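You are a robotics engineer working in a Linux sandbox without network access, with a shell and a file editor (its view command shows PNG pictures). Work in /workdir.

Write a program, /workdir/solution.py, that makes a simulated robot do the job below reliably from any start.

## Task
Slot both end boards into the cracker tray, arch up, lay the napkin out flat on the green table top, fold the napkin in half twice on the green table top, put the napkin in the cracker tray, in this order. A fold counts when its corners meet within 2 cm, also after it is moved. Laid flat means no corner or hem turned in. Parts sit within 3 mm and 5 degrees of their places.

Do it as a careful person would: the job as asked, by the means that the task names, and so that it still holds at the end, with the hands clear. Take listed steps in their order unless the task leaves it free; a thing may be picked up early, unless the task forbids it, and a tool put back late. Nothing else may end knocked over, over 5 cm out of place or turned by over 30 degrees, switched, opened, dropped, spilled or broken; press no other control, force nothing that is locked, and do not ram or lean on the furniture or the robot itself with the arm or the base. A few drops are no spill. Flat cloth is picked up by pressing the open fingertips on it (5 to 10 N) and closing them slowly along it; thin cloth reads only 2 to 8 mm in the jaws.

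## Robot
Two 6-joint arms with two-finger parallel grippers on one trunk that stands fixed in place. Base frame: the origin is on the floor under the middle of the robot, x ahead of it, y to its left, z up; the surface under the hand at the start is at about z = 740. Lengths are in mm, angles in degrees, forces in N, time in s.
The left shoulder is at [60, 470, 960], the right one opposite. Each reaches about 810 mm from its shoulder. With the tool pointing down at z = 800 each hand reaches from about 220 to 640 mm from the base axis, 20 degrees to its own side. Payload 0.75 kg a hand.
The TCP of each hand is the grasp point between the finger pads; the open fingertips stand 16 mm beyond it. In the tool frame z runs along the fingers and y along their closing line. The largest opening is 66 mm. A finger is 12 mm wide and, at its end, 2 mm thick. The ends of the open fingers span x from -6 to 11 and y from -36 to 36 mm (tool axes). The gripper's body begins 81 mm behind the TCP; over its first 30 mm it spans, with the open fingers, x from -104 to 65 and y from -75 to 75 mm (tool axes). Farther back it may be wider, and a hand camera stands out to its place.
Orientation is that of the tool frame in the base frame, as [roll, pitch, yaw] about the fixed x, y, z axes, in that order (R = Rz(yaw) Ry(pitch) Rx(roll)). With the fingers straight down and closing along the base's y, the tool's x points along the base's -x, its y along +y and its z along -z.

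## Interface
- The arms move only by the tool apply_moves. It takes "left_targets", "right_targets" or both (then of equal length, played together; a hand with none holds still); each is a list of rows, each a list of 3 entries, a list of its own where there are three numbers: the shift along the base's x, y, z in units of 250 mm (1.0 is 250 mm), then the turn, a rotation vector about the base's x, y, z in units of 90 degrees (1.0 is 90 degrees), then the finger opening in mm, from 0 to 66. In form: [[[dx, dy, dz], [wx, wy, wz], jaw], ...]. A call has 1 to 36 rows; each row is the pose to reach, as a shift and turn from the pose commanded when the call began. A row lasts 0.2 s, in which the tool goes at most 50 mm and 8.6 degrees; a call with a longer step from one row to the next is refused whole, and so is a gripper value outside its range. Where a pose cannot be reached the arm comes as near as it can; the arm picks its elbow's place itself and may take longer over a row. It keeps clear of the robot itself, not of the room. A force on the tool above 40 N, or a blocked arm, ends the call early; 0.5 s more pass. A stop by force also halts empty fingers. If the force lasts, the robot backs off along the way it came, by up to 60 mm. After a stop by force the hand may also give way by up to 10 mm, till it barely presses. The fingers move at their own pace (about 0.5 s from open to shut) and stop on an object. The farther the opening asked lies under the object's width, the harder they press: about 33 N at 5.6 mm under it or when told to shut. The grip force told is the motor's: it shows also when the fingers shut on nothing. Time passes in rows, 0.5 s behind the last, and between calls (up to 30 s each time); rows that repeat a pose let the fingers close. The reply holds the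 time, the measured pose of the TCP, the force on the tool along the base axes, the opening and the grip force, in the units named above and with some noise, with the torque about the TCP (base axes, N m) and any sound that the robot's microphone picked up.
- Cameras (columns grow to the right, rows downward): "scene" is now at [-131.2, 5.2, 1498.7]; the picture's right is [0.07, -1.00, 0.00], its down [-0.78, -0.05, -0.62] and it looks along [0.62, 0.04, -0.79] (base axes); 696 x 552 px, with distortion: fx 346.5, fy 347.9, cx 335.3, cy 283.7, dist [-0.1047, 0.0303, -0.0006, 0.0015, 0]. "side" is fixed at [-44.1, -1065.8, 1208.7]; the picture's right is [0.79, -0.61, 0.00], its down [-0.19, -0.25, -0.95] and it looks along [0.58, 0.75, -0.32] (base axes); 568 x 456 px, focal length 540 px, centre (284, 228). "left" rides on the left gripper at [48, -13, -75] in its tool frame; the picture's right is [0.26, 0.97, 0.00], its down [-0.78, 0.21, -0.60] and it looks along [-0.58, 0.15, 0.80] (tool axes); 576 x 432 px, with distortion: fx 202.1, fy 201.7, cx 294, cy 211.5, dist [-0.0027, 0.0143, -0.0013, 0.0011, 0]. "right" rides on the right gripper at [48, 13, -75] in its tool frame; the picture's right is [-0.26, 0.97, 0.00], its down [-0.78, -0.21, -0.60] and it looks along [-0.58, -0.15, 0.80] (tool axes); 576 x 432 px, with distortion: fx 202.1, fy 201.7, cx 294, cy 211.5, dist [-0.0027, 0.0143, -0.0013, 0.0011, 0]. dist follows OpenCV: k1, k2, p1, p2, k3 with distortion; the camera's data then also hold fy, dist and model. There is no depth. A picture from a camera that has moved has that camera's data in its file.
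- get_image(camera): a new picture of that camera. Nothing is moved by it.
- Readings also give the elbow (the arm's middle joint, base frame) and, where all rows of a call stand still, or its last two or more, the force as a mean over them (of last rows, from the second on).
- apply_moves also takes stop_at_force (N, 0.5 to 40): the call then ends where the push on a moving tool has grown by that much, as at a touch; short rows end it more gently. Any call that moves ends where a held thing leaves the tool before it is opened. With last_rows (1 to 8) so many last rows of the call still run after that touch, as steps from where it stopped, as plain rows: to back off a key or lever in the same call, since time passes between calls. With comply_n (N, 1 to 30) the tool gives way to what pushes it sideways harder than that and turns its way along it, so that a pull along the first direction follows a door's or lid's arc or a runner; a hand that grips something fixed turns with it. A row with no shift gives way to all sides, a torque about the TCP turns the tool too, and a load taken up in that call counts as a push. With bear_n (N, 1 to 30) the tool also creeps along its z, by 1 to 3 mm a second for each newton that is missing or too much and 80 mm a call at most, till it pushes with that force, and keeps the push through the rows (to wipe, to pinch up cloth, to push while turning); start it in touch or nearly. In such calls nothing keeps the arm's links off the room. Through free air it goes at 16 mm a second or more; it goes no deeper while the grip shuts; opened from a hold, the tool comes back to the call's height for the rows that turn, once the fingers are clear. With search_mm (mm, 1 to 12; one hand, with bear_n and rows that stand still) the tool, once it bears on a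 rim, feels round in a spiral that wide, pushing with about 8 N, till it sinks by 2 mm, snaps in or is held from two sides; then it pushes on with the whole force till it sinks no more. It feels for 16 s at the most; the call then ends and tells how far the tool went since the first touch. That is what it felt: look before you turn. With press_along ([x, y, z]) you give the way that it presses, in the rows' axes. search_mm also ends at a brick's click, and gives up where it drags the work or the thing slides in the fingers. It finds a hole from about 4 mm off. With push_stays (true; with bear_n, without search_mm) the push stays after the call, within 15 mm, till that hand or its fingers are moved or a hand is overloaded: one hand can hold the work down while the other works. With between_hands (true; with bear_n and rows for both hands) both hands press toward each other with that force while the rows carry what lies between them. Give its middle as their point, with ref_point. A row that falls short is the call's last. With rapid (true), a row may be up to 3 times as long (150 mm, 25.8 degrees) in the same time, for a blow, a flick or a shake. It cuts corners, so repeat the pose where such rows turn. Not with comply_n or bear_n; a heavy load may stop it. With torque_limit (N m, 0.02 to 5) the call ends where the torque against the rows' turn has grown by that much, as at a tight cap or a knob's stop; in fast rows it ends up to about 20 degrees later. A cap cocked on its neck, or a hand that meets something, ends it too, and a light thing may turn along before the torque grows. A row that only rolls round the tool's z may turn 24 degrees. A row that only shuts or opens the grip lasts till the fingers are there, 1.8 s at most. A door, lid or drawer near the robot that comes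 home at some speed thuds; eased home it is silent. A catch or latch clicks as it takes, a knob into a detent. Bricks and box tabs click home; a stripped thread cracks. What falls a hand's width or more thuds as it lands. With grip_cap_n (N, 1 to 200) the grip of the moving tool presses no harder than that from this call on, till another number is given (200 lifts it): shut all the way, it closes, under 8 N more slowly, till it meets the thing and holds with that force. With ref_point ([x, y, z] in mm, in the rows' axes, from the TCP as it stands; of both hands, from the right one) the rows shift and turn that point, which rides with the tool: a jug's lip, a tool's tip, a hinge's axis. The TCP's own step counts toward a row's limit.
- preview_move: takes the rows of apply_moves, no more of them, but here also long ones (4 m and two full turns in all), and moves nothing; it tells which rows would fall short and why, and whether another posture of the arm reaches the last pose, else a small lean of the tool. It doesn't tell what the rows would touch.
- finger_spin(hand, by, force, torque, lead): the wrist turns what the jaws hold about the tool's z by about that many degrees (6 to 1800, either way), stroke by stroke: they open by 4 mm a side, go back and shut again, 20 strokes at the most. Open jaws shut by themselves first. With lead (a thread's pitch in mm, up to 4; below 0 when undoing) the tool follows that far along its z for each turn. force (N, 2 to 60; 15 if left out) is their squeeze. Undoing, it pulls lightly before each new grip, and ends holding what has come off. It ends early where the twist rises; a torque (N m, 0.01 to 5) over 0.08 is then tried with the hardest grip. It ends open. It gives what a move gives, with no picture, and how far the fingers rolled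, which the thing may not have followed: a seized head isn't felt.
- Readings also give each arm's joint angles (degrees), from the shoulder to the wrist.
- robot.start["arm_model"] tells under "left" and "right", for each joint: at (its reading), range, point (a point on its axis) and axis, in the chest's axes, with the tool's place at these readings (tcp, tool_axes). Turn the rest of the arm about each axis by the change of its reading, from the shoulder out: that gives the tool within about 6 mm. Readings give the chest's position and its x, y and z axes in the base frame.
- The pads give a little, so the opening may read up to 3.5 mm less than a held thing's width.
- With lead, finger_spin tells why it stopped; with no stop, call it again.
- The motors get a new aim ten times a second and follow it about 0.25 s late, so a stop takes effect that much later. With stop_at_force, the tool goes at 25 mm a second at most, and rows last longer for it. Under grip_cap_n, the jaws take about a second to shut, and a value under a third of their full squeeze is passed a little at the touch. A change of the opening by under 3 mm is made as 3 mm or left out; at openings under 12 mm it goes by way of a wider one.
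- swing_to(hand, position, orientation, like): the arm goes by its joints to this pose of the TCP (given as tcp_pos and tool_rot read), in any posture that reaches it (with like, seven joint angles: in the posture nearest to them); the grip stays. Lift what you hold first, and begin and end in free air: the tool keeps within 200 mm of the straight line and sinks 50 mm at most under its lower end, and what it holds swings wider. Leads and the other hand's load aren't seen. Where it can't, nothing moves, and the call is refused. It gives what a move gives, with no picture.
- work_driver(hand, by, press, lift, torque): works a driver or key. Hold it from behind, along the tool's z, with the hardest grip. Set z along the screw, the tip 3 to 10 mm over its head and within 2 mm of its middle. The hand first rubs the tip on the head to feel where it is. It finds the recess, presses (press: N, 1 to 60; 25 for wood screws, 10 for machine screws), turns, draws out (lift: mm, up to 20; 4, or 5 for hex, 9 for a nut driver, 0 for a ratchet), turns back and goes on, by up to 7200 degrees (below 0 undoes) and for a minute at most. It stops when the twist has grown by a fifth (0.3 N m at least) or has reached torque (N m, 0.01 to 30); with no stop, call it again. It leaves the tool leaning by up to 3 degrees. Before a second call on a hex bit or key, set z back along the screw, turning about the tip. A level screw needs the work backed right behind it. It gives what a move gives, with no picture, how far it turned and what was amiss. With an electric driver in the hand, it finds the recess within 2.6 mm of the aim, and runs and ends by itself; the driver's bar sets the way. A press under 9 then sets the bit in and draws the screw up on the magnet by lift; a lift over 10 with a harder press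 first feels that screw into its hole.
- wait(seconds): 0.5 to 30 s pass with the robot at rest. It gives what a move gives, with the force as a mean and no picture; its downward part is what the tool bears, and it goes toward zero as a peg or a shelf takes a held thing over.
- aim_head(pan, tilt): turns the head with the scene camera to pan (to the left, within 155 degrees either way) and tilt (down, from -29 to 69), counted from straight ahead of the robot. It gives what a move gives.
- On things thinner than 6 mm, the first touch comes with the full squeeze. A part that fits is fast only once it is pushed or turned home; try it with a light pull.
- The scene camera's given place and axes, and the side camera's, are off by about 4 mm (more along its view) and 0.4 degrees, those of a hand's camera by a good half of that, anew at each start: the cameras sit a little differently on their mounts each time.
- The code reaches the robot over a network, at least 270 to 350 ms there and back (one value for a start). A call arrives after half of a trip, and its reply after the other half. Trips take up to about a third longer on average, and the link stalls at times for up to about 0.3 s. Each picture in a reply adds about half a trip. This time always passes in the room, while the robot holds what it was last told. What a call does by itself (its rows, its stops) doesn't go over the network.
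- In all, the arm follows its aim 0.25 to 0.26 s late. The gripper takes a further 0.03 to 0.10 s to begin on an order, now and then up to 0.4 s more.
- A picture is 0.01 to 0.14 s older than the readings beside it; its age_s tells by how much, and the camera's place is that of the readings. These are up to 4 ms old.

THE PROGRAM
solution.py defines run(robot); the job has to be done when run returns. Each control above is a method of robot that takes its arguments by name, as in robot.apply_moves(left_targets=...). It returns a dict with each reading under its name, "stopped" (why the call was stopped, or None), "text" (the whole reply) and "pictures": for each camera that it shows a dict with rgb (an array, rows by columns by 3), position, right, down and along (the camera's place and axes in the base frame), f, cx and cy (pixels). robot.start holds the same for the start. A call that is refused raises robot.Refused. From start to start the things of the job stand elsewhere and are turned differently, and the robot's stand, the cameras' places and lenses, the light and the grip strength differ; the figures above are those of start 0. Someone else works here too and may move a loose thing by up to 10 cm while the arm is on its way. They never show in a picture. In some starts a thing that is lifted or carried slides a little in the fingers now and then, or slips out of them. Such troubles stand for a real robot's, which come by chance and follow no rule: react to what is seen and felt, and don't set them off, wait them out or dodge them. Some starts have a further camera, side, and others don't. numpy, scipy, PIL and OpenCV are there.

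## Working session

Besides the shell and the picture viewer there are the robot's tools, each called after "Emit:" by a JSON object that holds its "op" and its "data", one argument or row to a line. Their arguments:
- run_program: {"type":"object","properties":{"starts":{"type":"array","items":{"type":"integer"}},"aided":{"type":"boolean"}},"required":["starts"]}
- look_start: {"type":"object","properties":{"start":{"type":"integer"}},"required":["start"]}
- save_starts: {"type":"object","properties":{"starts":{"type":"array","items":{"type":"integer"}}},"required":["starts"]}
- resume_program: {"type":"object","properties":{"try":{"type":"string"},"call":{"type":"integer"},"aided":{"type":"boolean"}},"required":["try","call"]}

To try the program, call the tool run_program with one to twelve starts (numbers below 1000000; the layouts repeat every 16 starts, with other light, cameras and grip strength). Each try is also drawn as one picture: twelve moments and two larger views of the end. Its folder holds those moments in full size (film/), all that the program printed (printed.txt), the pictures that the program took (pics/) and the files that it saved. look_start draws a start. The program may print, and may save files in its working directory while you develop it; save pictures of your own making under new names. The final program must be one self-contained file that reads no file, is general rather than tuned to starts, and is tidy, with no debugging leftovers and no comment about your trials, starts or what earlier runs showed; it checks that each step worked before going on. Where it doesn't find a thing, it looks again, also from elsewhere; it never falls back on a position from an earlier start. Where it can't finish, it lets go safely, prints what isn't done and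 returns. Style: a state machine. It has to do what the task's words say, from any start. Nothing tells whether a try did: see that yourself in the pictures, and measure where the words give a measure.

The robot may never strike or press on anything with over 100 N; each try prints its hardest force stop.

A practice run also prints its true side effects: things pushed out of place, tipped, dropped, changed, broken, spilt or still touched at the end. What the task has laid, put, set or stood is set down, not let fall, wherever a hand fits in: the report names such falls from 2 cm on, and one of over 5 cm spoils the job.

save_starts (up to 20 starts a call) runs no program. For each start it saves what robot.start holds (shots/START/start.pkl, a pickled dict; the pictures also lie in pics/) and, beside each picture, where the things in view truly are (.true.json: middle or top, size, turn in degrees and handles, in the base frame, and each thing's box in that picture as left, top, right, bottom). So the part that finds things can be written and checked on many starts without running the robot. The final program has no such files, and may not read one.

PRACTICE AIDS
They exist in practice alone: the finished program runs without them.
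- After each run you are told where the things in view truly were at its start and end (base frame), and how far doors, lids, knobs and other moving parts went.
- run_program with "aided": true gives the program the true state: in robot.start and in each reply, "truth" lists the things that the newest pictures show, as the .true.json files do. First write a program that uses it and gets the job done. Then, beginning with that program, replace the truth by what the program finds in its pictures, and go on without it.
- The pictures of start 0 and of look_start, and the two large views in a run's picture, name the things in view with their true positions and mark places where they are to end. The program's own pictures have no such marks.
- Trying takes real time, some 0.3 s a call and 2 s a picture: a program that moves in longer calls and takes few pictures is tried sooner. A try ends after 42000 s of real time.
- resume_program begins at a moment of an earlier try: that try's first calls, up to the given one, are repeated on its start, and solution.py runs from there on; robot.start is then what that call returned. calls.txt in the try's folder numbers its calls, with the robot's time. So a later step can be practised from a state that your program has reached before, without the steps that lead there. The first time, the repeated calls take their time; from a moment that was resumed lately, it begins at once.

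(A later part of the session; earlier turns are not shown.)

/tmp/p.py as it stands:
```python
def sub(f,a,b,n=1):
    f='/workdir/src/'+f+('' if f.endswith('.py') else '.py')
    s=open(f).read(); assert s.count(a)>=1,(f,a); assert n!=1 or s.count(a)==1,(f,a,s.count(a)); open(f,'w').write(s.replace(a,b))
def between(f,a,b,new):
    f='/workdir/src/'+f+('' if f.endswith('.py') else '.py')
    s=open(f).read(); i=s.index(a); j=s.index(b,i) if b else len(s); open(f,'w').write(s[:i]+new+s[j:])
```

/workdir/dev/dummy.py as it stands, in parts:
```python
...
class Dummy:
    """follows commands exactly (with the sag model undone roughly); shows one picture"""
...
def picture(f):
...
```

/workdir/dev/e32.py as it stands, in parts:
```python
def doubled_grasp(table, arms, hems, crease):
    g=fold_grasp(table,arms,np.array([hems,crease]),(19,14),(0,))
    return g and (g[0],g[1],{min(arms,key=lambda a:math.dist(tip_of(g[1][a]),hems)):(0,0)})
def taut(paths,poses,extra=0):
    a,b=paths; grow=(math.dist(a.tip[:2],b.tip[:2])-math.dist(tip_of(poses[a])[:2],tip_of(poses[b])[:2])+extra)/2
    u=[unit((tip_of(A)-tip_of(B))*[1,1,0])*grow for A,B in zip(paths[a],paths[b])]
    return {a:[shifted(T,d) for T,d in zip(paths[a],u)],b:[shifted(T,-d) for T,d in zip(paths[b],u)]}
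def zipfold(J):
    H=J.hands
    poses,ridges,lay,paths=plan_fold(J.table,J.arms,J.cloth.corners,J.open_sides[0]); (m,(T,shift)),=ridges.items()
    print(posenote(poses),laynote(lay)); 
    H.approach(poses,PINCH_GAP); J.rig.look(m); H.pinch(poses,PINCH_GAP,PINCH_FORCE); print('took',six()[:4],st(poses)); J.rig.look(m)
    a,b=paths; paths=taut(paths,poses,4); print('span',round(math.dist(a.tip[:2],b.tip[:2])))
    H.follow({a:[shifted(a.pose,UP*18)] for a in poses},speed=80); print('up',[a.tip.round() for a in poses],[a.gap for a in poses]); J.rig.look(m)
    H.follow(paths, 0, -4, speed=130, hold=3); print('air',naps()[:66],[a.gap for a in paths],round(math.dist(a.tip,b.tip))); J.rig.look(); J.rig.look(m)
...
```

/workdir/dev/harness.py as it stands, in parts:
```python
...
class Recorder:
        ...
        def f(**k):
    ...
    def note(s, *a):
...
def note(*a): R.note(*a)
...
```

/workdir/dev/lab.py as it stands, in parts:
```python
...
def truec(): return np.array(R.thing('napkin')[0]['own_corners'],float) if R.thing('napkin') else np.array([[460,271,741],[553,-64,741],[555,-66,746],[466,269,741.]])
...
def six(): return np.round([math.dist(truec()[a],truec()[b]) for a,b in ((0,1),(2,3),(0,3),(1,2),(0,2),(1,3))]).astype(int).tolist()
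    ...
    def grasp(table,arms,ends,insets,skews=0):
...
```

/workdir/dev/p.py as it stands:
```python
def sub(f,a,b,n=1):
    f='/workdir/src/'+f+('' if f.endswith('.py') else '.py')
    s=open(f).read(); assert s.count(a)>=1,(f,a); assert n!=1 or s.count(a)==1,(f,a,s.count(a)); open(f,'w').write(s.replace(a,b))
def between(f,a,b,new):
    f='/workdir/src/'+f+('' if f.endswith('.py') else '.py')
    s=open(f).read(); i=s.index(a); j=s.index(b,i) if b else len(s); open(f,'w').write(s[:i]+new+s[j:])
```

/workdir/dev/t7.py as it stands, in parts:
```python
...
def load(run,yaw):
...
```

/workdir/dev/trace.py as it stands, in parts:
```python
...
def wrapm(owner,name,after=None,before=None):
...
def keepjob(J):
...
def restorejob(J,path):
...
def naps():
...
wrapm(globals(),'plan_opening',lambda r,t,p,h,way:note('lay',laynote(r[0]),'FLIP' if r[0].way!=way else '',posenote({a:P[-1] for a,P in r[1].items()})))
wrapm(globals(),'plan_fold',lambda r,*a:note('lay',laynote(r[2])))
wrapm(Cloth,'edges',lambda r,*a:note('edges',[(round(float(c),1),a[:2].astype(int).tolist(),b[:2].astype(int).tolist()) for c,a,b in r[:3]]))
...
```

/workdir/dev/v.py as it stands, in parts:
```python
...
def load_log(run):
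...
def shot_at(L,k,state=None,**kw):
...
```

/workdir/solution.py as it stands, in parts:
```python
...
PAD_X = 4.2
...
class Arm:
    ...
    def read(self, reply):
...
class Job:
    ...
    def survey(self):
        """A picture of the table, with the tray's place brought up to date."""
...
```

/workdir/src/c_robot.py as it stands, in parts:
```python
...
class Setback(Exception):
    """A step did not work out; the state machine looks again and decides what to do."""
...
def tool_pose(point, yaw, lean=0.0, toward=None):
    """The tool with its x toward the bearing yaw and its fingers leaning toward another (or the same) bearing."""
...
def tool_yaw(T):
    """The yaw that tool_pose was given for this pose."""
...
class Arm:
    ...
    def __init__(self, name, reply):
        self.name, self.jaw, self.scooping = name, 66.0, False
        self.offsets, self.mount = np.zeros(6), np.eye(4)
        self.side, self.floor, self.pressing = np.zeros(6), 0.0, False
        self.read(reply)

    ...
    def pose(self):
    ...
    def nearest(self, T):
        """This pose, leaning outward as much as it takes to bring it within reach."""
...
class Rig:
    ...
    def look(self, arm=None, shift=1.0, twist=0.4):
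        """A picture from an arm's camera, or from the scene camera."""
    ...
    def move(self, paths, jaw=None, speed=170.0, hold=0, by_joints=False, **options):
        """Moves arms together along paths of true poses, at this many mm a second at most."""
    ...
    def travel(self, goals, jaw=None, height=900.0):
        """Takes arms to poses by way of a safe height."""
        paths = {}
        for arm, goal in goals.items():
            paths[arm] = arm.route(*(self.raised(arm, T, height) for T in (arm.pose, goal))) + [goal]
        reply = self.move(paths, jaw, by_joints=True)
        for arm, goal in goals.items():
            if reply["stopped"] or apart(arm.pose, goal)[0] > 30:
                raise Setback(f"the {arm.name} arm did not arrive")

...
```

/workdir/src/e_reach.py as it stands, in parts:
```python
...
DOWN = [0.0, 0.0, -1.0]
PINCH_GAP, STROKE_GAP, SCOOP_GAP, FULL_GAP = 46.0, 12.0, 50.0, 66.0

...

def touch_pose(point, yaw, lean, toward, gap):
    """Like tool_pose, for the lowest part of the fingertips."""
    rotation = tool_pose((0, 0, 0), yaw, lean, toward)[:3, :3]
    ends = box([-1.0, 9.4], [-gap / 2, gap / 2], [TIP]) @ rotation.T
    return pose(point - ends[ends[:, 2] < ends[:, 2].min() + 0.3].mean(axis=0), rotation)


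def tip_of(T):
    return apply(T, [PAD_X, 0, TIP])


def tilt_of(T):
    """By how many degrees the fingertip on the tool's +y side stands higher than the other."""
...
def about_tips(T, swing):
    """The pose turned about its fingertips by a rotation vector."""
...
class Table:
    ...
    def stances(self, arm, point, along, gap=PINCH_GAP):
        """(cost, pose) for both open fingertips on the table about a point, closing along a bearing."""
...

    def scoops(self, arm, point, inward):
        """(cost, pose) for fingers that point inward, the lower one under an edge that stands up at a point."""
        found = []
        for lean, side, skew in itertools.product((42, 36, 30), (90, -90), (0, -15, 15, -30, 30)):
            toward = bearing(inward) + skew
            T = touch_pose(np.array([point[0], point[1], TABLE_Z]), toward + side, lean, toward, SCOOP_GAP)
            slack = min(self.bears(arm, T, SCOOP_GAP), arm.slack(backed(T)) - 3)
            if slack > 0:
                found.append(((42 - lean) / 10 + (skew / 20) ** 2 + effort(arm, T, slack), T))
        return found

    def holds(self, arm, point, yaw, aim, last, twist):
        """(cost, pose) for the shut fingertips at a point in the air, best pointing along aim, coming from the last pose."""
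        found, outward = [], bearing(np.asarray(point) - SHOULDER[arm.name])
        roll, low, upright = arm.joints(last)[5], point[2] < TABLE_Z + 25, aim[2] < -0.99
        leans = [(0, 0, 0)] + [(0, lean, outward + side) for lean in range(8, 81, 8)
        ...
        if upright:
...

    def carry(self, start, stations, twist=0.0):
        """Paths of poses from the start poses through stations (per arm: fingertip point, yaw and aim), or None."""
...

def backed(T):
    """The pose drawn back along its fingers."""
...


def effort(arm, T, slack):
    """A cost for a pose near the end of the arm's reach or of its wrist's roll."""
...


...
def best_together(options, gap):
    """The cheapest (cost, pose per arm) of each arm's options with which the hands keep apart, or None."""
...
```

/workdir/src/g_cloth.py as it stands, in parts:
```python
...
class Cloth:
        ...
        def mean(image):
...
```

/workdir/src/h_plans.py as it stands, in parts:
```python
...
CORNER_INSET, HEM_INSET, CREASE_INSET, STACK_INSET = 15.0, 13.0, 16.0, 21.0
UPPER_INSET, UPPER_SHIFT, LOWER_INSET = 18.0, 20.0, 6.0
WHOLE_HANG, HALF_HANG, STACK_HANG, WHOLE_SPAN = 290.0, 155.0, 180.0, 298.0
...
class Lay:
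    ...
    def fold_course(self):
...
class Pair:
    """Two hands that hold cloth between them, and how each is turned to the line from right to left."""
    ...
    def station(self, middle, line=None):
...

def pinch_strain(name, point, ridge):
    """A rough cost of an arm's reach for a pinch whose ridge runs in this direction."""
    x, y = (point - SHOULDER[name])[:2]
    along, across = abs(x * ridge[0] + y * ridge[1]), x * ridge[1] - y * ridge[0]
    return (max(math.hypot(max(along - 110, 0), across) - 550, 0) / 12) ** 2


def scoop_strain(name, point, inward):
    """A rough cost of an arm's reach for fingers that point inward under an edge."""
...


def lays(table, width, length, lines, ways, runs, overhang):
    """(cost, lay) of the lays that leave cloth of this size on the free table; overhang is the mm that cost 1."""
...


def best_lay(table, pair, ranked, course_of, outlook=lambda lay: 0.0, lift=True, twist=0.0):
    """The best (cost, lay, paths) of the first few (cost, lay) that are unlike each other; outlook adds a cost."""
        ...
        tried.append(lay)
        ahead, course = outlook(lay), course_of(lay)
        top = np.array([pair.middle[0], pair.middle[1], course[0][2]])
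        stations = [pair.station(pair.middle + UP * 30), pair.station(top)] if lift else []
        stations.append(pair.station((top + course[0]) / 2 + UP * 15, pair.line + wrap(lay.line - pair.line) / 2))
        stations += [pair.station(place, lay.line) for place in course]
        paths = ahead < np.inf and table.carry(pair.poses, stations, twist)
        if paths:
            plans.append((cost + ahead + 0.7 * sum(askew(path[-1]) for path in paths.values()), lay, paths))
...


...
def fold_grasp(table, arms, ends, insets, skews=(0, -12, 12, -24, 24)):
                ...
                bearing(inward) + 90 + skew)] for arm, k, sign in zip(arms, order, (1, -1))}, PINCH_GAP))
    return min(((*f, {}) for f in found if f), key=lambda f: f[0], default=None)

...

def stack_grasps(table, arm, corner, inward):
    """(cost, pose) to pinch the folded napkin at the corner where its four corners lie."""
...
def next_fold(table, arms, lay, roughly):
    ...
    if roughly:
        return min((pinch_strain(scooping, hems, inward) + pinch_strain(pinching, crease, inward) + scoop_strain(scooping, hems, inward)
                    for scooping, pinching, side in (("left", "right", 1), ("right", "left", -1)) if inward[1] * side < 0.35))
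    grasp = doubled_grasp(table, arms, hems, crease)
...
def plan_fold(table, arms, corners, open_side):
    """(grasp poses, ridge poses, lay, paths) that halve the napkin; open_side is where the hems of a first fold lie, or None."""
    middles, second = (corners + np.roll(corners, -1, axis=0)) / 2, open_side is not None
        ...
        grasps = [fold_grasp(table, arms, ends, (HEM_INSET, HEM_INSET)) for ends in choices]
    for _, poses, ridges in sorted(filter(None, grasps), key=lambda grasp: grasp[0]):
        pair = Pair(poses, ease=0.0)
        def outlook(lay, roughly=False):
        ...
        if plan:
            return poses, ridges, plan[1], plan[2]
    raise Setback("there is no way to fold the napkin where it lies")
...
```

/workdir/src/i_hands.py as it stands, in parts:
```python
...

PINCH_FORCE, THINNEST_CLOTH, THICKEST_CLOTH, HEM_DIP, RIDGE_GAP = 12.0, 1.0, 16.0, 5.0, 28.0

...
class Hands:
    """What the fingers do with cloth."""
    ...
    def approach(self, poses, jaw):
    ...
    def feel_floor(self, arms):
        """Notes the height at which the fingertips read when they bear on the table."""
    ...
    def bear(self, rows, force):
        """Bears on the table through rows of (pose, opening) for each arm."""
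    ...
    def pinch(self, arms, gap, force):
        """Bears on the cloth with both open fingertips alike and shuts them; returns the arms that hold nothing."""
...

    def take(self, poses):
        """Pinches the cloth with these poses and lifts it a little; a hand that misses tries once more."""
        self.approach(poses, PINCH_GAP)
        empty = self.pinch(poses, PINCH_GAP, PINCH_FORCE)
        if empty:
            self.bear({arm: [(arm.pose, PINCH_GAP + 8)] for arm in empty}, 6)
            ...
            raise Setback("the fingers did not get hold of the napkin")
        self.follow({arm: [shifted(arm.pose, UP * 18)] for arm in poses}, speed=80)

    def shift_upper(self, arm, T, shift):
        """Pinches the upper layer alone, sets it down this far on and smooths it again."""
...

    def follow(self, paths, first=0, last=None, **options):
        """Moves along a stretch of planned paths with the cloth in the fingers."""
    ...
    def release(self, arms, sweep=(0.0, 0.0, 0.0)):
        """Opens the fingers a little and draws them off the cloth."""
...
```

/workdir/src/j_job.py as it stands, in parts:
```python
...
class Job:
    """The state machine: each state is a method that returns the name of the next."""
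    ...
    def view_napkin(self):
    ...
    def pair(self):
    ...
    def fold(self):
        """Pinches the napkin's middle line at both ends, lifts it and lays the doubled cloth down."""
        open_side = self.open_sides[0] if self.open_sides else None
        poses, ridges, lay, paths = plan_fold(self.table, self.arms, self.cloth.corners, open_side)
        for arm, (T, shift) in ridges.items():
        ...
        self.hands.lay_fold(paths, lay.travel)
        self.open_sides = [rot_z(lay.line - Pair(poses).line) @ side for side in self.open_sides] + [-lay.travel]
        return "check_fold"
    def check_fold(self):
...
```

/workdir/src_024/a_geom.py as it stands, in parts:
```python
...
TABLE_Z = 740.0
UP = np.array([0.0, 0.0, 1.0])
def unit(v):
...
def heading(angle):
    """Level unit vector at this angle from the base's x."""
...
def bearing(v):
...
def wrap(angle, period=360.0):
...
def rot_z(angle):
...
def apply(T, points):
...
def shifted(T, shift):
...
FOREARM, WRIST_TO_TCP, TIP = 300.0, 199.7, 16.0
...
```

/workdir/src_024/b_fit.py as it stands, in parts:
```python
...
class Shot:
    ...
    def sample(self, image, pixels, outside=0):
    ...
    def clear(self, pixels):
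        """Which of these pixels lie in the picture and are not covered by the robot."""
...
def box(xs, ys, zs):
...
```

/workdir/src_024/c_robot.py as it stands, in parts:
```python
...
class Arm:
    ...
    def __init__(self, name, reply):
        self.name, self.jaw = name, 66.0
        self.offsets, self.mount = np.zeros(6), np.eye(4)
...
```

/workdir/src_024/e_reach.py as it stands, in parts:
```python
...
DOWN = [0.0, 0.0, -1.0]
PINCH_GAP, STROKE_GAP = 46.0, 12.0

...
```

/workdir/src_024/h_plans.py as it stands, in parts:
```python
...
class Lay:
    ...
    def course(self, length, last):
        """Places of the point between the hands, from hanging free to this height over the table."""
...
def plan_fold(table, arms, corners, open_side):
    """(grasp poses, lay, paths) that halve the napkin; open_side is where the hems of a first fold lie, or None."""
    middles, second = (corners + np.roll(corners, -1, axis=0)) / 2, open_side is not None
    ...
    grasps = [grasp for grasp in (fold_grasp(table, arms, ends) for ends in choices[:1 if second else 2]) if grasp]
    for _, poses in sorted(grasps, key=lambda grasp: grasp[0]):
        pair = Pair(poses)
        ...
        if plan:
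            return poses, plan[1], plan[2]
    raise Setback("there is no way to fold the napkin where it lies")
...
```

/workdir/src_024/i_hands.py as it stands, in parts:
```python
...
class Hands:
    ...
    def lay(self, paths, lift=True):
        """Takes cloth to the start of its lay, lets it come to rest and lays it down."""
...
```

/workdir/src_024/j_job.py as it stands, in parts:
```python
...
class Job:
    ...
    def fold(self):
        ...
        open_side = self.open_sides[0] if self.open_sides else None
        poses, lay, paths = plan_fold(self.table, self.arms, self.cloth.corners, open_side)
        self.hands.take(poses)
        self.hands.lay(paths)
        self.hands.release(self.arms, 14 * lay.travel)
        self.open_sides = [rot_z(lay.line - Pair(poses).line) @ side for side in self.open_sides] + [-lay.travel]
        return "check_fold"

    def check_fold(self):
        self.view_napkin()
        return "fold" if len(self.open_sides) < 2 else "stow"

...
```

```bash
cd /workdir; ls runs/053_start0/pics runs/041_start0/pics runs/039_start0/pics | head -80; cat runs/026_start0/dev.txt | sed -n 1,200p | cut -c1-260 | tail -50
```

```text
runs/039_start0/pics:
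103_scene.json
103_scene.png
113_left.json
113_left.png
117_left.json
117_left.png
120_scene.json
120_scene.png
126_scene.json
126_scene.png

runs/041_start0/pics:
099_scene.json
099_scene.png
100_scene.json
100_scene.png
107_right.json
107_right.png
113_right.json
113_right.png
117_right.json
117_right.png
121_right.json
121_right.png
123_right.json
123_right.png
125_scene.json
125_scene.png
126_right.json
126_right.png
128_right.json
128_right.png
133_scene.json
133_scene.png

runs/053_start0/pics:
102_scene.json
102_scene.png
109_left.json
109_left.png
111_left.json
111_left.png
113_left.json
113_left.png
115_left.json
115_left.png
124_left.json
124_left.png
127_scene.json
127_scene.png
128_left.json
128_left.png
130_left.json
130_left.png
136_scene.json
136_scene.png
[51 t138 r983] lay end [270.  50.] line 90 travel [-1.  0.] run 385  l [305. 200.] yaw 91 lean 0 r [ 305. -100.] yaw -89 lean 0
[52 t142 r1024] follow l tip [ 657.  200. 1040.] F [ 1. -1.  3.] gap 2.1 fl 1.6 r tip [ 656.  -98. 1046.] F [-9. -6. -3.] gap 2.3 fl 2.0 (666,209,279) (662,-106,282) (648,-113,19) (658,214,12) top 322 open 0.11 d [263 267 315 327 414 419]
[53 t148 r1079] follow l tip [339. 199. 762.] F [ 1. -1.  2.] gap 2.1 fl 1.6 r tip [ 346. -100.  760.] F [1. 0. 2.] gap 2.3 fl 2.0 (322,214,13) (329,-119,9) (636,-123,4) (631,224,1) top 36 open 0.88 d [307 309 333 347 457 461]
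[54 t150 r1112] follow l tip [344. 198. 745.] F [ 4. -4. -3.] gap 2.1 fl 1.6 r tip [342. -99. 746.] F [ 5.  5. -3.] gap 2.3 fl 2.0 (327,213,0) (323,-117,1) (634,-123,4) (630,224,1) top 21 open 0.90 d [303 311 330 347 455 459]
[55 t151 r1121]   bear 4 l tip [345. 197. 745.] tilt -0.1 gap 2.1 r tip [343. -97. 746.] tilt 0.1 gap 2.3
[56 t154 r1145]   bear 4 l tip [313. 196. 744.] tilt 6.1 gap 35.5 r tip [315. -97. 745.] tilt -6.1 gap 35.7
[57 t156 r1160] laid out (274,216,1) (273,-118,1) (619,-125,5) (621,221,1) top 10 open 0.99 d [334 346 346 347 485 486]
[57 t156 r1160] ===== spread
[59 t160 r1177] VIEW (274,216,1) (273,-118,1) (619,-125,5) (621,221,1) top 10 open 0.99 d [334 346 346 347 485 486]
[59 t160 r1177]    cloth [[280, -119], [624, -125], [622, 223], [277, 218]] len [344. 348. 345. 337.] blunt [2. 3. 0. 1.] rag [3. 3. 2. 8.] area 1.02 skew -5 flaws 1.1
[59 t160 r1177] ===== fold
[59 t160 r1180] lay end [360.  62.] line 105 travel [-1.  -0.3] run 250
[59 t160 r1180] take l [449. 207.] yaw 90 lean 0 r [ 452. -109.] yaw -90 lean 0
[63 t176 r1232]   bear 12.0 l tip [451. 207. 742.] tilt 0.3 gap 46.4 r tip [ 455. -110.  742.] tilt -0.4 gap 45.8
[64 t182 r1313]   bear 12.0 l tip [456. 204. 742.] tilt 0.5 gap 1.7 r tip [ 458. -107.  742.] tilt -0.3 gap 2.7
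[64 t182 r1313] pinch l tip [456. 204. 742.] F [-5.  3. 14.] gap 1.7 fl 1.5 r tip [ 458. -107.  742.] F [-5. -4. 12.] gap 2.7 fl 1.9 (301,223,1) (303,-125,1) (605,-127,5) (606,220,1) top 18 open 0.89 d [302 305 347 348 459 464]
[65 t184 r1329] follow l tip [456. 207. 762.] F [-0.  0. -3.] gap 1.7 fl 1.5 r tip [ 458. -111.  758.] F [-1.  0. -4.] gap 2.5 fl 1.9 (302,222,1) (301,-125,1) (607,-126,5) (607,220,1) top 37 open 0.89 d [305 306 346 347 461 463]
[66 t188 r1388] follow l tip [559. 276. 909.] F [-8.  4. -1.] gap 1.7 fl 1.5 r tip [642. -21. 911.] F [-8. -6.  1.] gap 2.3 fl 1.9 (564,295,12) (624,-39,20) (659,-35,24) (566,292,11) top 185 open 0.12 d [  4  35 336 339 340 344]
[67 t192 r1439] follow l tip [321. 210. 748.] F [ 2. -0.  2.] gap 1.7 fl 1.5 r tip [401. -83. 746.] F [ 5.  6. -2.] gap 2.3 fl 1.9 (459,271,1) (552,-65,1) (555,-66,5) (465,270,1) top 24 open 0.49 d [  5   6 346 348 349 350]
[69 t196 r1477] released (460,271,1) (553,-64,1) (555,-66,6) (466,269,1) top 14 open 0.50 d [  6   6 344 347 348 350]
[69 t196 r1477] ===== check_fold
[71 t202 r1494] VIEW (460,271,1) (553,-64,1) (555,-66,6) (466,269,1) top 14 open 0.50 d [  6   6 344 347 348 350]
[71 t202 r1494]    cloth [[398, -102], [565, -62], [471, 276], [314, 224]] len [172. 350. 166. 336.] blunt [1. 6. 7. 1.] rag [ 1.  5. 10.  9.] area 0.50 skew 5 flaws 21.8
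[75 t216 r1532] ===== fold
[75 t216 r1534] lay end [380.  98.] line 15 travel [-0.3  1. ] run 250
[75 t216 r1534] take l [508. 104.] yaw -164 lean 10 r [381.  68.] yaw -164 lean 30
[79 t228 r1584]   bear 12.0 l tip [512. 103. 744.] tilt -0.7 gap 45.8 r tip [384.  73. 746.] tilt 0.5 gap 46.2
[80 t234 r1675]   bear 12.0 l tip [515.  98. 744.] tilt -0.3 gap 1.9 r tip [387.  78. 746.] tilt 0.1 gap 2.5
[80 t234 r1675] pinch l tip [515.  98. 744.] F [-5.  4. 13.] gap 1.9 fl 2.3 r tip [387.  78. 746.] F [-2. -4. 13.] gap 2.5 fl 3.0 (456,259,1) (536,-64,1) (539,-50,6) (472,245,1) top 23 open 0.45 d [ 15  21 303 316 320 333]
[81 t235 r1696] follow l tip [513.  97. 758.] F [-1.  1. -2.] gap 1.9 fl 2.3 r tip [385.  77. 756.] F [-1. -2. -2.] gap 2.5 fl 3.0 (452,259,1) (536,-64,1) (538,-50,7) (469,245,1) top 33 open 0.45 d [ 15  22 303 316 321 334]
[82 t241 r1758] follow l tip [ 507. -123.  909.] F [-7.  6.  2.] gap 1.9 fl 2.3 r tip [ 391. -161.  906.] F [-3. -3. -1.] gap 2.5 fl 3.0 (349,-91,1) (405,-144,1) (522,-145,31) (483,-121,13) top 191 open 0.16 d [ 49  77  82 121 138 184]
[83 t246 r1811] follow l tip [440. 114. 747.] F [ 7. -6. -2.] gap 1.9 fl 2.3 r tip [320.  83. 751.] F [-2. -8.  2.] gap 2.5 fl 3.0 (370,-57,1) (353,-121,1) (489,-29,6) (456,-41,1) top 54 open 0.30 d [ 35  66  87 122 130 164]
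[85 t250 r1844] released (370,-57,1) (352,-121,1) (490,-29,5) (456,-41,1) top 50 open 0.31 d [ 36  66  87 123 131 166]
[85 t250 r1844] ===== check_fold
[87 t256 r1861] VIEW (370,-57,1) (352,-121,1) (490,-29,5) (456,-41,1) top 50 open 0.31 d [ 36  66  87 123 131 166]
[87 t256 r1861]    cloth [[310, -125], [494, -26], [452, 136], [272, 90]] len [209. 167. 186. 218.] blunt [27.  2.  5. 17.] rag [24. 52. 14. 12.] area 0.30 skew 46 flaws 23.2
[90 t270 r1894] ===== stow
[90 t270 r1896] take r [449.   3.] yaw -117 lean 20
[94 t281 r1941]   bear 12.0 r tip [450.   6. 746.] tilt 0.1 gap 45.8
[95 t283 r1964]   bear 12.0 r tip [445.  13. 746.] tilt 0.1 gap 1.5
[95 t283 r1964] pinch r tip [445.  13. 746.] F [-4. -3. 12.] gap 1.5 fl 3.2 (379,-57,1) (359,-121,1) (461,-5,23) (469,-38,1) top 49 open 0.30 d [ 40  67  92 100 138 156]
[96 t285 r1980] follow r tip [445.  13. 764.] F [-1. -1. -3.] gap 1.5 fl 3.2 (379,-58,1) (357,-123,1) (464,-19,24) (468,-41,1) top 49 open 0.29 d [ 32  69  91  96 138 151]
[97 t292 r2040] follow r tip [ 335. -237.  940.] F [0. 1. 2.] gap 1.5 fl 3.2 (351,-164,1) (310,-203,1) (308,-279,182) (374,-221,9) top 212 open 0.18 d [ 57  62  67 194 196 219]
[98 t296 r2076] follow r tip [ 453. -397.  773.] F [1. 0. 1.] gap 1.5 fl 3.2 (351,-168,1) (291,-199,18) (412,-399,8) (374,-219,9) top 65 open 0.23 d [ 57  70  86 184 234 239]
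[99 t298 r2102] follow r tip [ 455. -396.  753.] F [-5. -0.  2.] gap 1.5 fl 3.2 (352,-172,1) (295,-195,26) (403,-415,16) (374,-219,10) top 64 open 0.23 d [ 53  66  84 198 245 249]
[100 t299 r2114]   bear 4 r tip [ 455. -395.  751.] tilt -0.6 gap 1.5
[101 t302 r2139]   bear 4 r tip [ 467. -408.  751.] tilt 5.2 gap 35.3
[102 t304 r2151] laid out (353,-172,1) (297,-189,23) (393,-409,18) (375,-220,10) top 61 open 0.24 d [ 54  63  85 190 240 241]
[102 t304 r2151] ===== inspect
[104 t307 r2161] END (353,-172,1) (297,-189,23) (393,-409,18) (375,-220,10) top 61 open 0.24 d [ 54  63  85 190 240 241] [('crack', [418.0, -351.0, 761.0], -8.0, 0), ('end b', [612.0, -293.0, 775.0], -100.0, 0), ('end b', [655.0, -301.0, 775.0], -100.0, 0)]
```

View /workdir/runs/053_start0/pics/109_left.png

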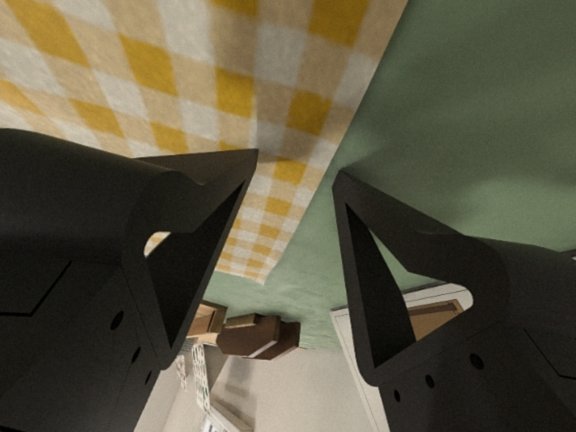

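View /workdir/runs/041_start0/pics/117_right.png

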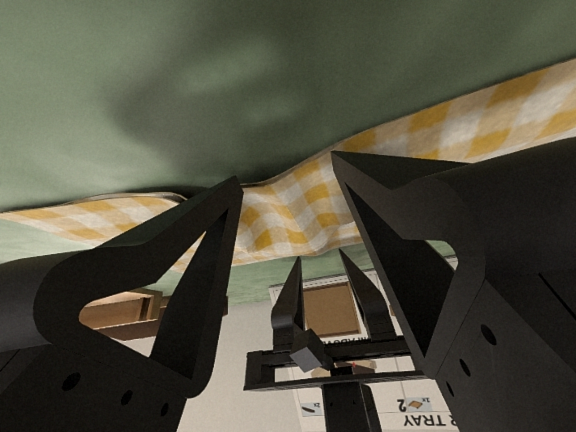

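```bash
cd /workdir; cp -r src src_ctx12
cd dev; cat > /tmp/ed.py <<'E'
from p import *
# ---- reach
sub('e_reach','''def touch_pose(point, yaw, lean, toward, gap):
    """Like tool_pose, for the lowest part of the fingertips."""
    rotation = tool_pose((0, 0, 0), yaw, lean, toward)[:3, :3]
    ends = box([-1.0, 9.4], [-gap / 2, gap / 2], [TIP]) @ rotation.T
    return pose(point - ends[ends[:, 2] < ends[:, 2].min() + 0.3].mean(axis=0), rotation)
''','''def touch_pose(point, yaw, lean, toward, gap):
    """Like tool_pose, for the lowest part of the fingertips."""
    T = tool_pose((0, 0, 0), yaw, lean, toward)
    return shifted(T, point - touch_of(T, gap))


def touch_of(T, gap=0.0):
    ends = apply(T, box([-1.0, 9.4], [-gap / 2, gap / 2], [TIP]))
    return ends[ends[:, 2] < ends[:, 2].min() + 0.3].mean(axis=0)
''')
between('e_reach','    def scoops(self','    def holds(self','')
between('e_reach','def backed(T)','def effort','')
sub('e_reach','PINCH_GAP, STROKE_GAP, SCOOP_GAP, FULL_GAP = 46.0, 12.0, 50.0, 66.0','PINCH_GAP, STROKE_GAP = 46.0, 12.0')
sub('c_robot','self.name, self.jaw, self.scooping = name, 66.0, False','self.name, self.jaw = name, 66.0')
# ---- cloth
open('/workdir/src/g_cloth.py','a').write('''

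def find_hem(shot, point, outward):
    """How far beyond a point on the cloth's level its edge lies, and by what angle that is turned; or None."""
    u, v = np.meshgrid(np.arange(-44, 45, 2.0), np.arange(-24, 24.1, 0.5), indexing="ij")
    along = np.cross(UP, outward)
    pixels = shot.pixels((point + u[..., None] * along + v[..., None] * outward).reshape(-1, 3)).reshape(*u.shape, 2)
    cloth = np.clip((shot.sample(shot.red, pixels) - 0.04) / 0.09, 0, 1)
    seen = shot.clear(pixels) & (shot.sample(shot.light, pixels) > 0.2)
    step = ndimage.correlate1d(cloth, np.array([1, 1, 1, 0, -1, -1, -1]) / 3, axis=1)
    step = np.where(ndimage.minimum_filter1d(seen, 7, axis=1), step, 0)
    rows = np.flatnonzero(step.max(axis=1) > 0.5)
    if len(rows) < 8:
        return None
    u, v = u[rows, 0], v[0, step[rows].argmax(axis=1)]
    slope, level = 0.0, np.median(v)
    for scale in (3.0, 1.5, 1.0):
        slope, level = np.polyfit(u, v, 1, w=1 / (1 + ((v - slope * u - level) / scale) ** 2))
    return level, -math.degrees(math.atan(slope))
''')
# ---- plans
sub('h_plans','UPPER_INSET, UPPER_SHIFT, LOWER_INSET = 18.0, 20.0, 6.0','LIP, LIP_INSET, UPPER_GAIN = 9.0, 3.5, 3.0')
between('h_plans','def scoop_strain','def lays(','')
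sub('h_plans','''        ahead, course = outlook(lay), course_of(lay)
        top = np.array([pair.middle[0], pair.middle[1], course[0][2]])
        stations = [pair.station(pair.middle + UP * 30), pair.station(top)] if lift else []
        stations.append(pair.station((top + course[0]) / 2 + UP * 15, pair.line + wrap(lay.line - pair.line) / 2))
        stations += [pair.station(place, lay.line) for place in course]
        paths = ahead < np.inf and table.carry(pair.poses, stations, twist)
''','''        ahead = outlook(lay)
        paths = ahead < np.inf and lay_paths(table, pair, lay, course_of(lay), lift, twist)
''')
sub('h_plans','def best_lay(','''def lay_paths(table, pair, lay, course, lift=True, twist=0.0):
    """Paths that take held cloth to the start of a lay's course and along it, or None."""
    top = np.array([pair.middle[0], pair.middle[1], course[0][2]])
    stations = [pair.station(pair.middle + UP * 30), pair.station(top)] if lift else []
    stations.append(pair.station((top + course[0]) / 2 + UP * 15, pair.line + wrap(lay.line - pair.line) / 2))
    return table.carry(pair.poses, stations + [pair.station(place, lay.line) for place in course], twist)


def best_lay(''')
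sub('h_plans','''    return min(((*f, {}) for f in found if f), key=lambda f: f[0], default=None)''','''    return min(filter(None, found), key=lambda grasp: grasp[0], default=None)''')
between('h_plans','def doubled_grasp','def stack_grasps','''def doubled_grasp(table, arms, hems, crease):
    """The best (cost, poses) to lift two layers by a fold line: at the crease, and by the lower layer's lip; or None."""
    found, inward = [], unit(crease - hems)
    along = bearing(inward) + 90
    for at_hems, at_crease in (arms, arms[::-1]):
        if inward[1] * (1 if at_hems.name == "left" else -1) < 0.35:
            options = {at_hems: [(cost, T) for cost, T in table.stances(at_hems, hems + inward * LIP_INSET, along)
                                 if 0.05 < -T[:3, 2] @ inward < 0.38],
                       at_crease: table.stances(at_crease, crease - inward * CREASE_INSET, along)}
            found.append(best_together({arm: options[arm] for arm in arms}, PINCH_GAP))
    return min(filter(None, found), key=lambda grasp: grasp[0], default=None)


''')
sub('h_plans','''        return min((pinch_strain(scooping, hems, inward) + pinch_strain(pinching, crease, inward) + scoop_strain(scooping, hems, inward)
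                    for scooping, pinching, side in (("left", "right", 1), ("right", "left", -1)) if inward[1] * side < 0.35))''',
'''        return min(pinch_strain(far, hems, inward, 50) + pinch_strain(near, crease, inward) + 10 * max(inward[0] + 0.4, 0)
                   + (max(350 - crease[0], 0) / 15) ** 2
                   for far, near, side in (("left", "right", 1), ("right", "left", -1)) if inward[1] * side < 0.35)''')
sub('h_plans','def pinch_strain(name, point, ridge):','def pinch_strain(name, point, ridge, gain=110):')
sub('h_plans','"""A rough cost of an arm\'s reach for a pinch whose ridge runs in this direction."""','"""A rough cost of an arm\'s reach for a pinch whose ridge runs in this direction, along which leaning gains so many mm."""')
sub('h_plans','max(along - 110, 0)','max(along - gain, 0)')
sub('h_plans','"""(grasp poses, ridge poses, lay, paths) that','"""(grasp poses, lay, paths) that')
sub('h_plans','for _, poses, ridges in sorted','for _, poses in sorted')
sub('h_plans','return poses, ridges, plan[1], plan[2]','return poses, plan[1], plan[2]')
# ---- hands
sub('i_hands','PINCH_FORCE, THINNEST_CLOTH, THICKEST_CLOTH, HEM_DIP, RIDGE_GAP = 12.0, 1.0, 16.0, 5.0, 28.0','PINCH_FORCE, THINNEST_CLOTH, THICKEST_CLOTH, HEM_DIP = 12.0, 1.0, 16.0, 5.0')
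between('i_hands','    def shift_upper','    def follow','''    def hem_miss(self, arm, outward, level):
        """The shift and the turn that would bring the fingertips onto the lip of the hem that the hand's camera shows."""
        hem = find_hem(self.rig.look(arm), np.r_[touch_of(arm.pose)[:2], level], outward)
        if hem is None:
            raise Setback("the hem is not to be seen from the hand")
        return (hem[0] - LIP_INSET) * outward, wrap(bearing(outward) + hem[1] - tool_yaw(arm.pose), 180)

    def tread_hem(self, arm, T, outward):
        """Sets both fingertips, which hover near this pose, down just inside a hem."""
        level = TABLE_Z + arm.floor
        for attempt in range(5):
            shift, slant = self.hem_miss(arm, outward, level)
            if attempt and np.linalg.norm(shift) < 1.5 and abs(slant) < 4:
                return
            aside = (touch_of(T) - touch_of(arm.pose)) - outward * ((touch_of(T) - touch_of(arm.pose)) @ outward)
            point = np.r_[(touch_of(arm.pose) + shift + aside)[:2], level]
            T = about_tips(T, UP * np.clip(wrap(tool_yaw(arm.pose) + slant - tool_yaw(T)), -8, 8))
            T = shifted(T, point - touch_of(T))
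            if attempt:
                self.rig.move({arm: shifted(arm.pose, UP * 10)}, speed=50)
            self.rig.move({arm: [shifted(T, UP * height) for height in (10, 3)]}, speed=40, hold=1)
            self.bear({arm: [(arm.pose, arm.jaw)] * 4}, 5)
            self.feel_floor([arm])
            level = touch_of(arm.pose)[2]
        raise Setback("the fingertips did not get onto the hem")

''')
sub('i_hands','''        paths = {}
        for arm in arms:
            away = -40 * unit(arm.pose[:3, 2] * [1, 1, 0]) if arm.scooping else np.array(sweep)
            paths[arm], arm.scooping = [arm.nearest(shifted(arm.pose, away + UP * height)) for height in (6, 70)], False
        self.rig.move(paths, speed=110)
''','''        self.rig.move({arm: [arm.nearest(shifted(arm.pose, sweep + UP * height)) for height in (6, 70)] for arm in arms}, speed=110)
''')
sub('i_hands','''    def take(self, poses):
        """Pinches the cloth with these poses and lifts it a little; a hand that misses tries once more."""
        self.approach(poses, PINCH_GAP)
        empty = self.pinch(poses, PINCH_GAP, PINCH_FORCE)
''','''    def take(self, poses, lip=None):
        """Pinches the cloth with these poses, one maybe on the lip to this side, and lifts it a little.

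        A hand that misses tries once more. Returns the poses in which the fingertips came down.
        """
        self.approach(poses, PINCH_GAP)
        if lip is not None:
            arm = max(poses, key=lambda arm: tip_of(poses[arm]) @ lip)
            self.tread_hem(arm, poses[arm], lip)
        landed = {arm: arm.pose for arm in poses}
        empty = self.pinch(poses, PINCH_GAP, PINCH_FORCE)
''')
sub('i_hands','''        self.follow({arm: [shifted(arm.pose, UP * 18)] for arm in poses}, speed=80)
''','''        self.follow({arm: [shifted(arm.pose, UP * 18)] for arm in poses}, speed=80)
        return landed
''')
# ---- job
between('j_job','        poses, ridges, lay, paths = plan_fold','        self.open_sides = [rot_z','''        poses, lay, paths = plan_fold(self.table, self.arms, self.cloth.corners, open_side)
        if open_side is None:
            upper = rot_z(Pair(poses).line - lay.line) @ -lay.travel
            self.hands.take({arm: shifted(T, upper * (LIP + UPPER_GAIN) / 2) for arm, T in poses.items()})
        else:
            across = heading(Pair(poses).line)
            landed = self.hands.take(poses, across * np.sign(across @ open_side))
            paths = lay_paths(self.table, Pair(landed, ease=0.0), lay, lay.fold_course()) or paths
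        self.hands.lay_fold(paths, lay.travel)
''')
E
python3 /tmp/ed.py; sed -i 's/laynote(r\[2\])/laynote(r[1])/' trace.py
cat > e36.py <<'E'
def lips():
    C=truec(); out=[]
    for a,b in ((0,1),(2,3),(0,3),(1,2)):
        if math.dist(C[a],C[b])<60:
            lo,hi=sorted((C[a],C[b]),key=lambda c:c[2]); out.append((lo-hi).round(1).tolist())
    return out
wrapm(Hands,'hem_miss',lambda r,H,a,o,l:note('hem miss %.1f slant %.1f'%(r[0]@o,r[1]),touch_of(a.pose),'tilt %.1f'%tilt_of(a.pose)))
def lay_fold(H,paths,travel):
    a,b=paths; two=getattr(H,'second',0)
    if two: H.rig.look(a)
    H.follow(paths, 0, -4, speed=130, hold=3); print('air',naps()[:66],[a.gap for a in paths],round(math.dist(a.tip,b.tip)))
    if two: H.rig.look(); H.rig.look(a)
    H.follow(paths, -4, None, speed=110); print('laid',six(),round(math.dist(a.tip,b.tip)))
    if two: H.rig.look(a); H.rig.look(b)
    H.release(paths,14*travel)
Hands.lay_fold=lay_fold
wrapm(Hands,'pinch',lambda r,H,arms,*a:(print('pinched',six()[:4],[a.gap for a in arms]),getattr(H,'second',0) and H.rig.look(H.rig.left)))
def experiment(R):
    J=Job(R); restorejob(J,'/workdir/runs/026_start0/state_59.pkl'); J.view_napkin(); globals()['next_carry']=lambda table,arm,lay,side,r:2*(1+lay.travel[1])
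    J.fold(); J.check_fold(); print('fold1',lips(),J.open_sides[0]); J.hands.second=1
    J.fold(); J.check_fold(); print('end',six(),naps()[:80]); keepjob(J)
E
cd ..; ./build.sh dev/trace.py dev/lab.py dev/e36.py; ls runs/026_start0/pics | head -60 | tr '\n' ' '
```

```text
2401 solution.py
000_left.json 000_left.png 000_right.json 000_right.png 000_scene.json 000_scene.png 000_side.json 000_side.png 004_scene.json 004_scene.png 006_right.json 006_right.png 008_left.json 008_left.png 011_right.json 011_right.png 013_right.json 013_right.png 014_left.json 014_left.png 018_right.json 018_right.png 019_left.json 019_left.png 022_scene.json 022_scene.png 023_scene.json 023_scene.png 034_scene.json 034_scene.png 047_scene.json 047_scene.png 058_scene.json 058_scene.png 068_scene.json 068_scene.png 078_scene.json 078_scene.png 093_scene.json 093_scene.png 095_left.json 095_left.png 096_right.json 096_right.png 113_scene.json 113_scene.png 115_right.json 115_right.png 132_scene.json 132_scene.png 
```

```bash
cd /workdir/dev; cat > t46.py <<'E'
from v import *
L=load_log('053'); st='/workdir/runs/026_start0/state_75.pkl'
for k,e in enumerate(L):
    if e[0]=='get_image' and e[1]['camera']=='left':
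        g,sh=shot_at(L,k,st); a=g.left; out=heading(15); p=apply(a.pose,[[PAD_X,s*a.gap/2,TIP] for s in(1,-1)]); p=p[np.argmax(p@out)]
        print(k,p.round(1),find_hem(sh,p,out)); break
E
python3 t46.py; cat > dry.py <<'E'
# dry run of the built solution.py on a dummy robot: dry.py picture...
from dummy import *
os.makedirs('/tmp/dry',exist_ok=True); os.chdir('/tmp/dry')
st=pickle.load(open('/workdir/shots/9/start.pkl','rb'))
fs=sys.argv[1:] or ['008_start9/pics/068']
G={}; exec(compile(open('/workdir/solution.py').read(),'solution.py','exec'),G)
G['Job'].orient=lambda J:(J.survey(),'spread')[1]
hems=iter([(7,2),(6,1),(3,0)]*9); G['find_hem']=lambda *a:next(hems)
D=Dummy(st,None); pics=[picture('/workdir/runs/'+f+'_scene.png') for f in fs]; D.pic=pics[0]
view=G['Job'].view_napkin
def nxt(J):
    if pics: D.pic=pics.pop(0)
    return view(J)
G['Job'].view_napkin=nxt
G['run'](D)
t=open('dev.txt').read(); print(len(t.split('\n')),'lines;',[l[:150] for l in t.split('\n') if 'HOOK' in l or 'SETBACK' in l or 'Error' in l][:4])
E
time python3 dry.py 026_start0/pics/078 037_start0/pics/103; grep -E "take|lay |hem" /tmp/dry/dev.txt | cut -c1-200; rm -rf /tmp/tick_*
```

```text
7 [524.8 102.5 742.4] (np.float64(-5.928102433814909), -0.22177112361973136)
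pinched [348, 347, 6, 6] [2, 2]
air unseen [2, 2] 316
laid [348, 347, 6, 6, 350, 344] 317
fold1 [[-6.0, 2.0, 0.0], [-2.0, 2.0, -5.0]] [ 1.   0.3 -0. ]
pinched [348, 347, 6, 6] [2, 2]
air unseen [2, 2] 155
laid [348, 347, 6, 6, 350, 344] 156
end [348, 347, 6, 6, 350, 344] unseen
calls 41 sim 74 real 6
28 lines; []
[2 t4 r2] lay end [360.  62.] line 105 travel [-1.  -0.3] run 250
[2 t4 r2] take l [455. 207.] yaw 90 lean 0 r [ 458. -109.] yaw -90 lean 0
[14 t33 r4] lay end [390. -34.] line 0 travel [ 0. -1.] run 250
[14 t33 r4] take l [520. 107.] yaw -164 lean 15 r [376.  66.] yaw 16 lean 30
[19 t44 r4] hem miss 3.5 slant 2.0 [514.8 105.8 747.1] tilt -0.0
[22 t47 r5] hem miss 2.5 slant -1.0 [518.2 106.7 747.2] tilt -0.0
[26 t51 r5] hem miss -0.5 slant -1.0 [520.9 107.  750.6] tilt -0.1
real	0m6.696s
user	0m7.315s
sys	0m0.247s
```

Emit:
{"op": "resume_program", "data": {
  "try": "026_start0",
  "call": 59,
  "aided": true
}}

```text
start 0: the program ran to its end; ended at 217 s after 18 calls; force stops 0; side effects: party napkin is still touched; picture: runs/054_start0/film.png
truly, at the start (base frame, mm): cracker tray middle [418.0, -350.0, 761.0], turned -8.0 degrees; end board middle [612.0, -293.0, 775.0], turned -100.0 degrees; end board middle [655.0, -301.0, 775.0], turned -100.0 degrees; napkin middle [425.0, 376.0, 759.0], its own corners [[376.0, 390.0, 740.0], [350.0, 308.0, 741.0], [526.0, 376.0, 741.0], [437.0, 501.0, 741.0]], 28% lying open; green table top top [595.0, 40.0, 740.0], turned -90.0 degrees; cracker tray top [418.0, -350.0, 748.0], turned -8.0 degrees; pineapple pulp bundle middle [365.0, -740.0, 763.0], turned -90.0 degrees; small saucer middle [365.0, -740.0, 748.0], turned -90.0 degrees; juice glass middle [345.0, -855.0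, 765.0], turned -90.0 degrees; wooden piston middle [400.0, -635.0, 763.0], turned -90.0 degrees; perforated sleeve middle [535.0, -665.0, 775.0], turned -90.0 degrees; juice pan middle [519.0, -815.0, 753.0], turned -90.0 degrees; press frame middle [472.0, -1040.0, 858.0], turned -90.0 degrees
truly, at the end (base frame, mm): cracker tray middle [418.0, -350.0, 761.0], turned -8.0 degrees; end board middle [612.0, -293.0, 775.0], turned -100.0 degrees; end board middle [655.0, -301.0, 775.0], turned -100.0 degrees; napkin middle [434.0, 83.0, 742.0], its own corners [[458.0, 284.0, 741.0], [570.0, -46.0, 741.0], [538.0, -77.0, 748.0], [462.0, 259.0, 742.0]], 53% lying open; green table top top [595.0, 40.0, 740.0], turned -90.0 degrees; cracker tray top [418.0, -350.0, 748.0], turned -8.0 degrees; leaflet middle [762.0, 117.0, 873.0], turned -90.0 degrees; board rack middle [634.0, -297.0, 749.0], turned -100.0 degrees
pinched [348, 347, 281, 287] [1.9, 2.3]
air (545,305,18) (610,-35,1) (628,-35,22) (571,293,32) top 181 open 0. [1.9, 2.1] 315
laid [349, 348, 24, 48, 373, 325] 313
fold1 [[-4.0, 25.0, -1.0], [32.0, 31.0, -7.0]] [ 1.   0.3 -0. ]
.py", line 1841, in hem_miss
    raise Setback("the hem is not to be seen from the hand")
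<run_path>.Setback: the hem is not to be seen from the hand

calls 18 sim 216 real 494
```

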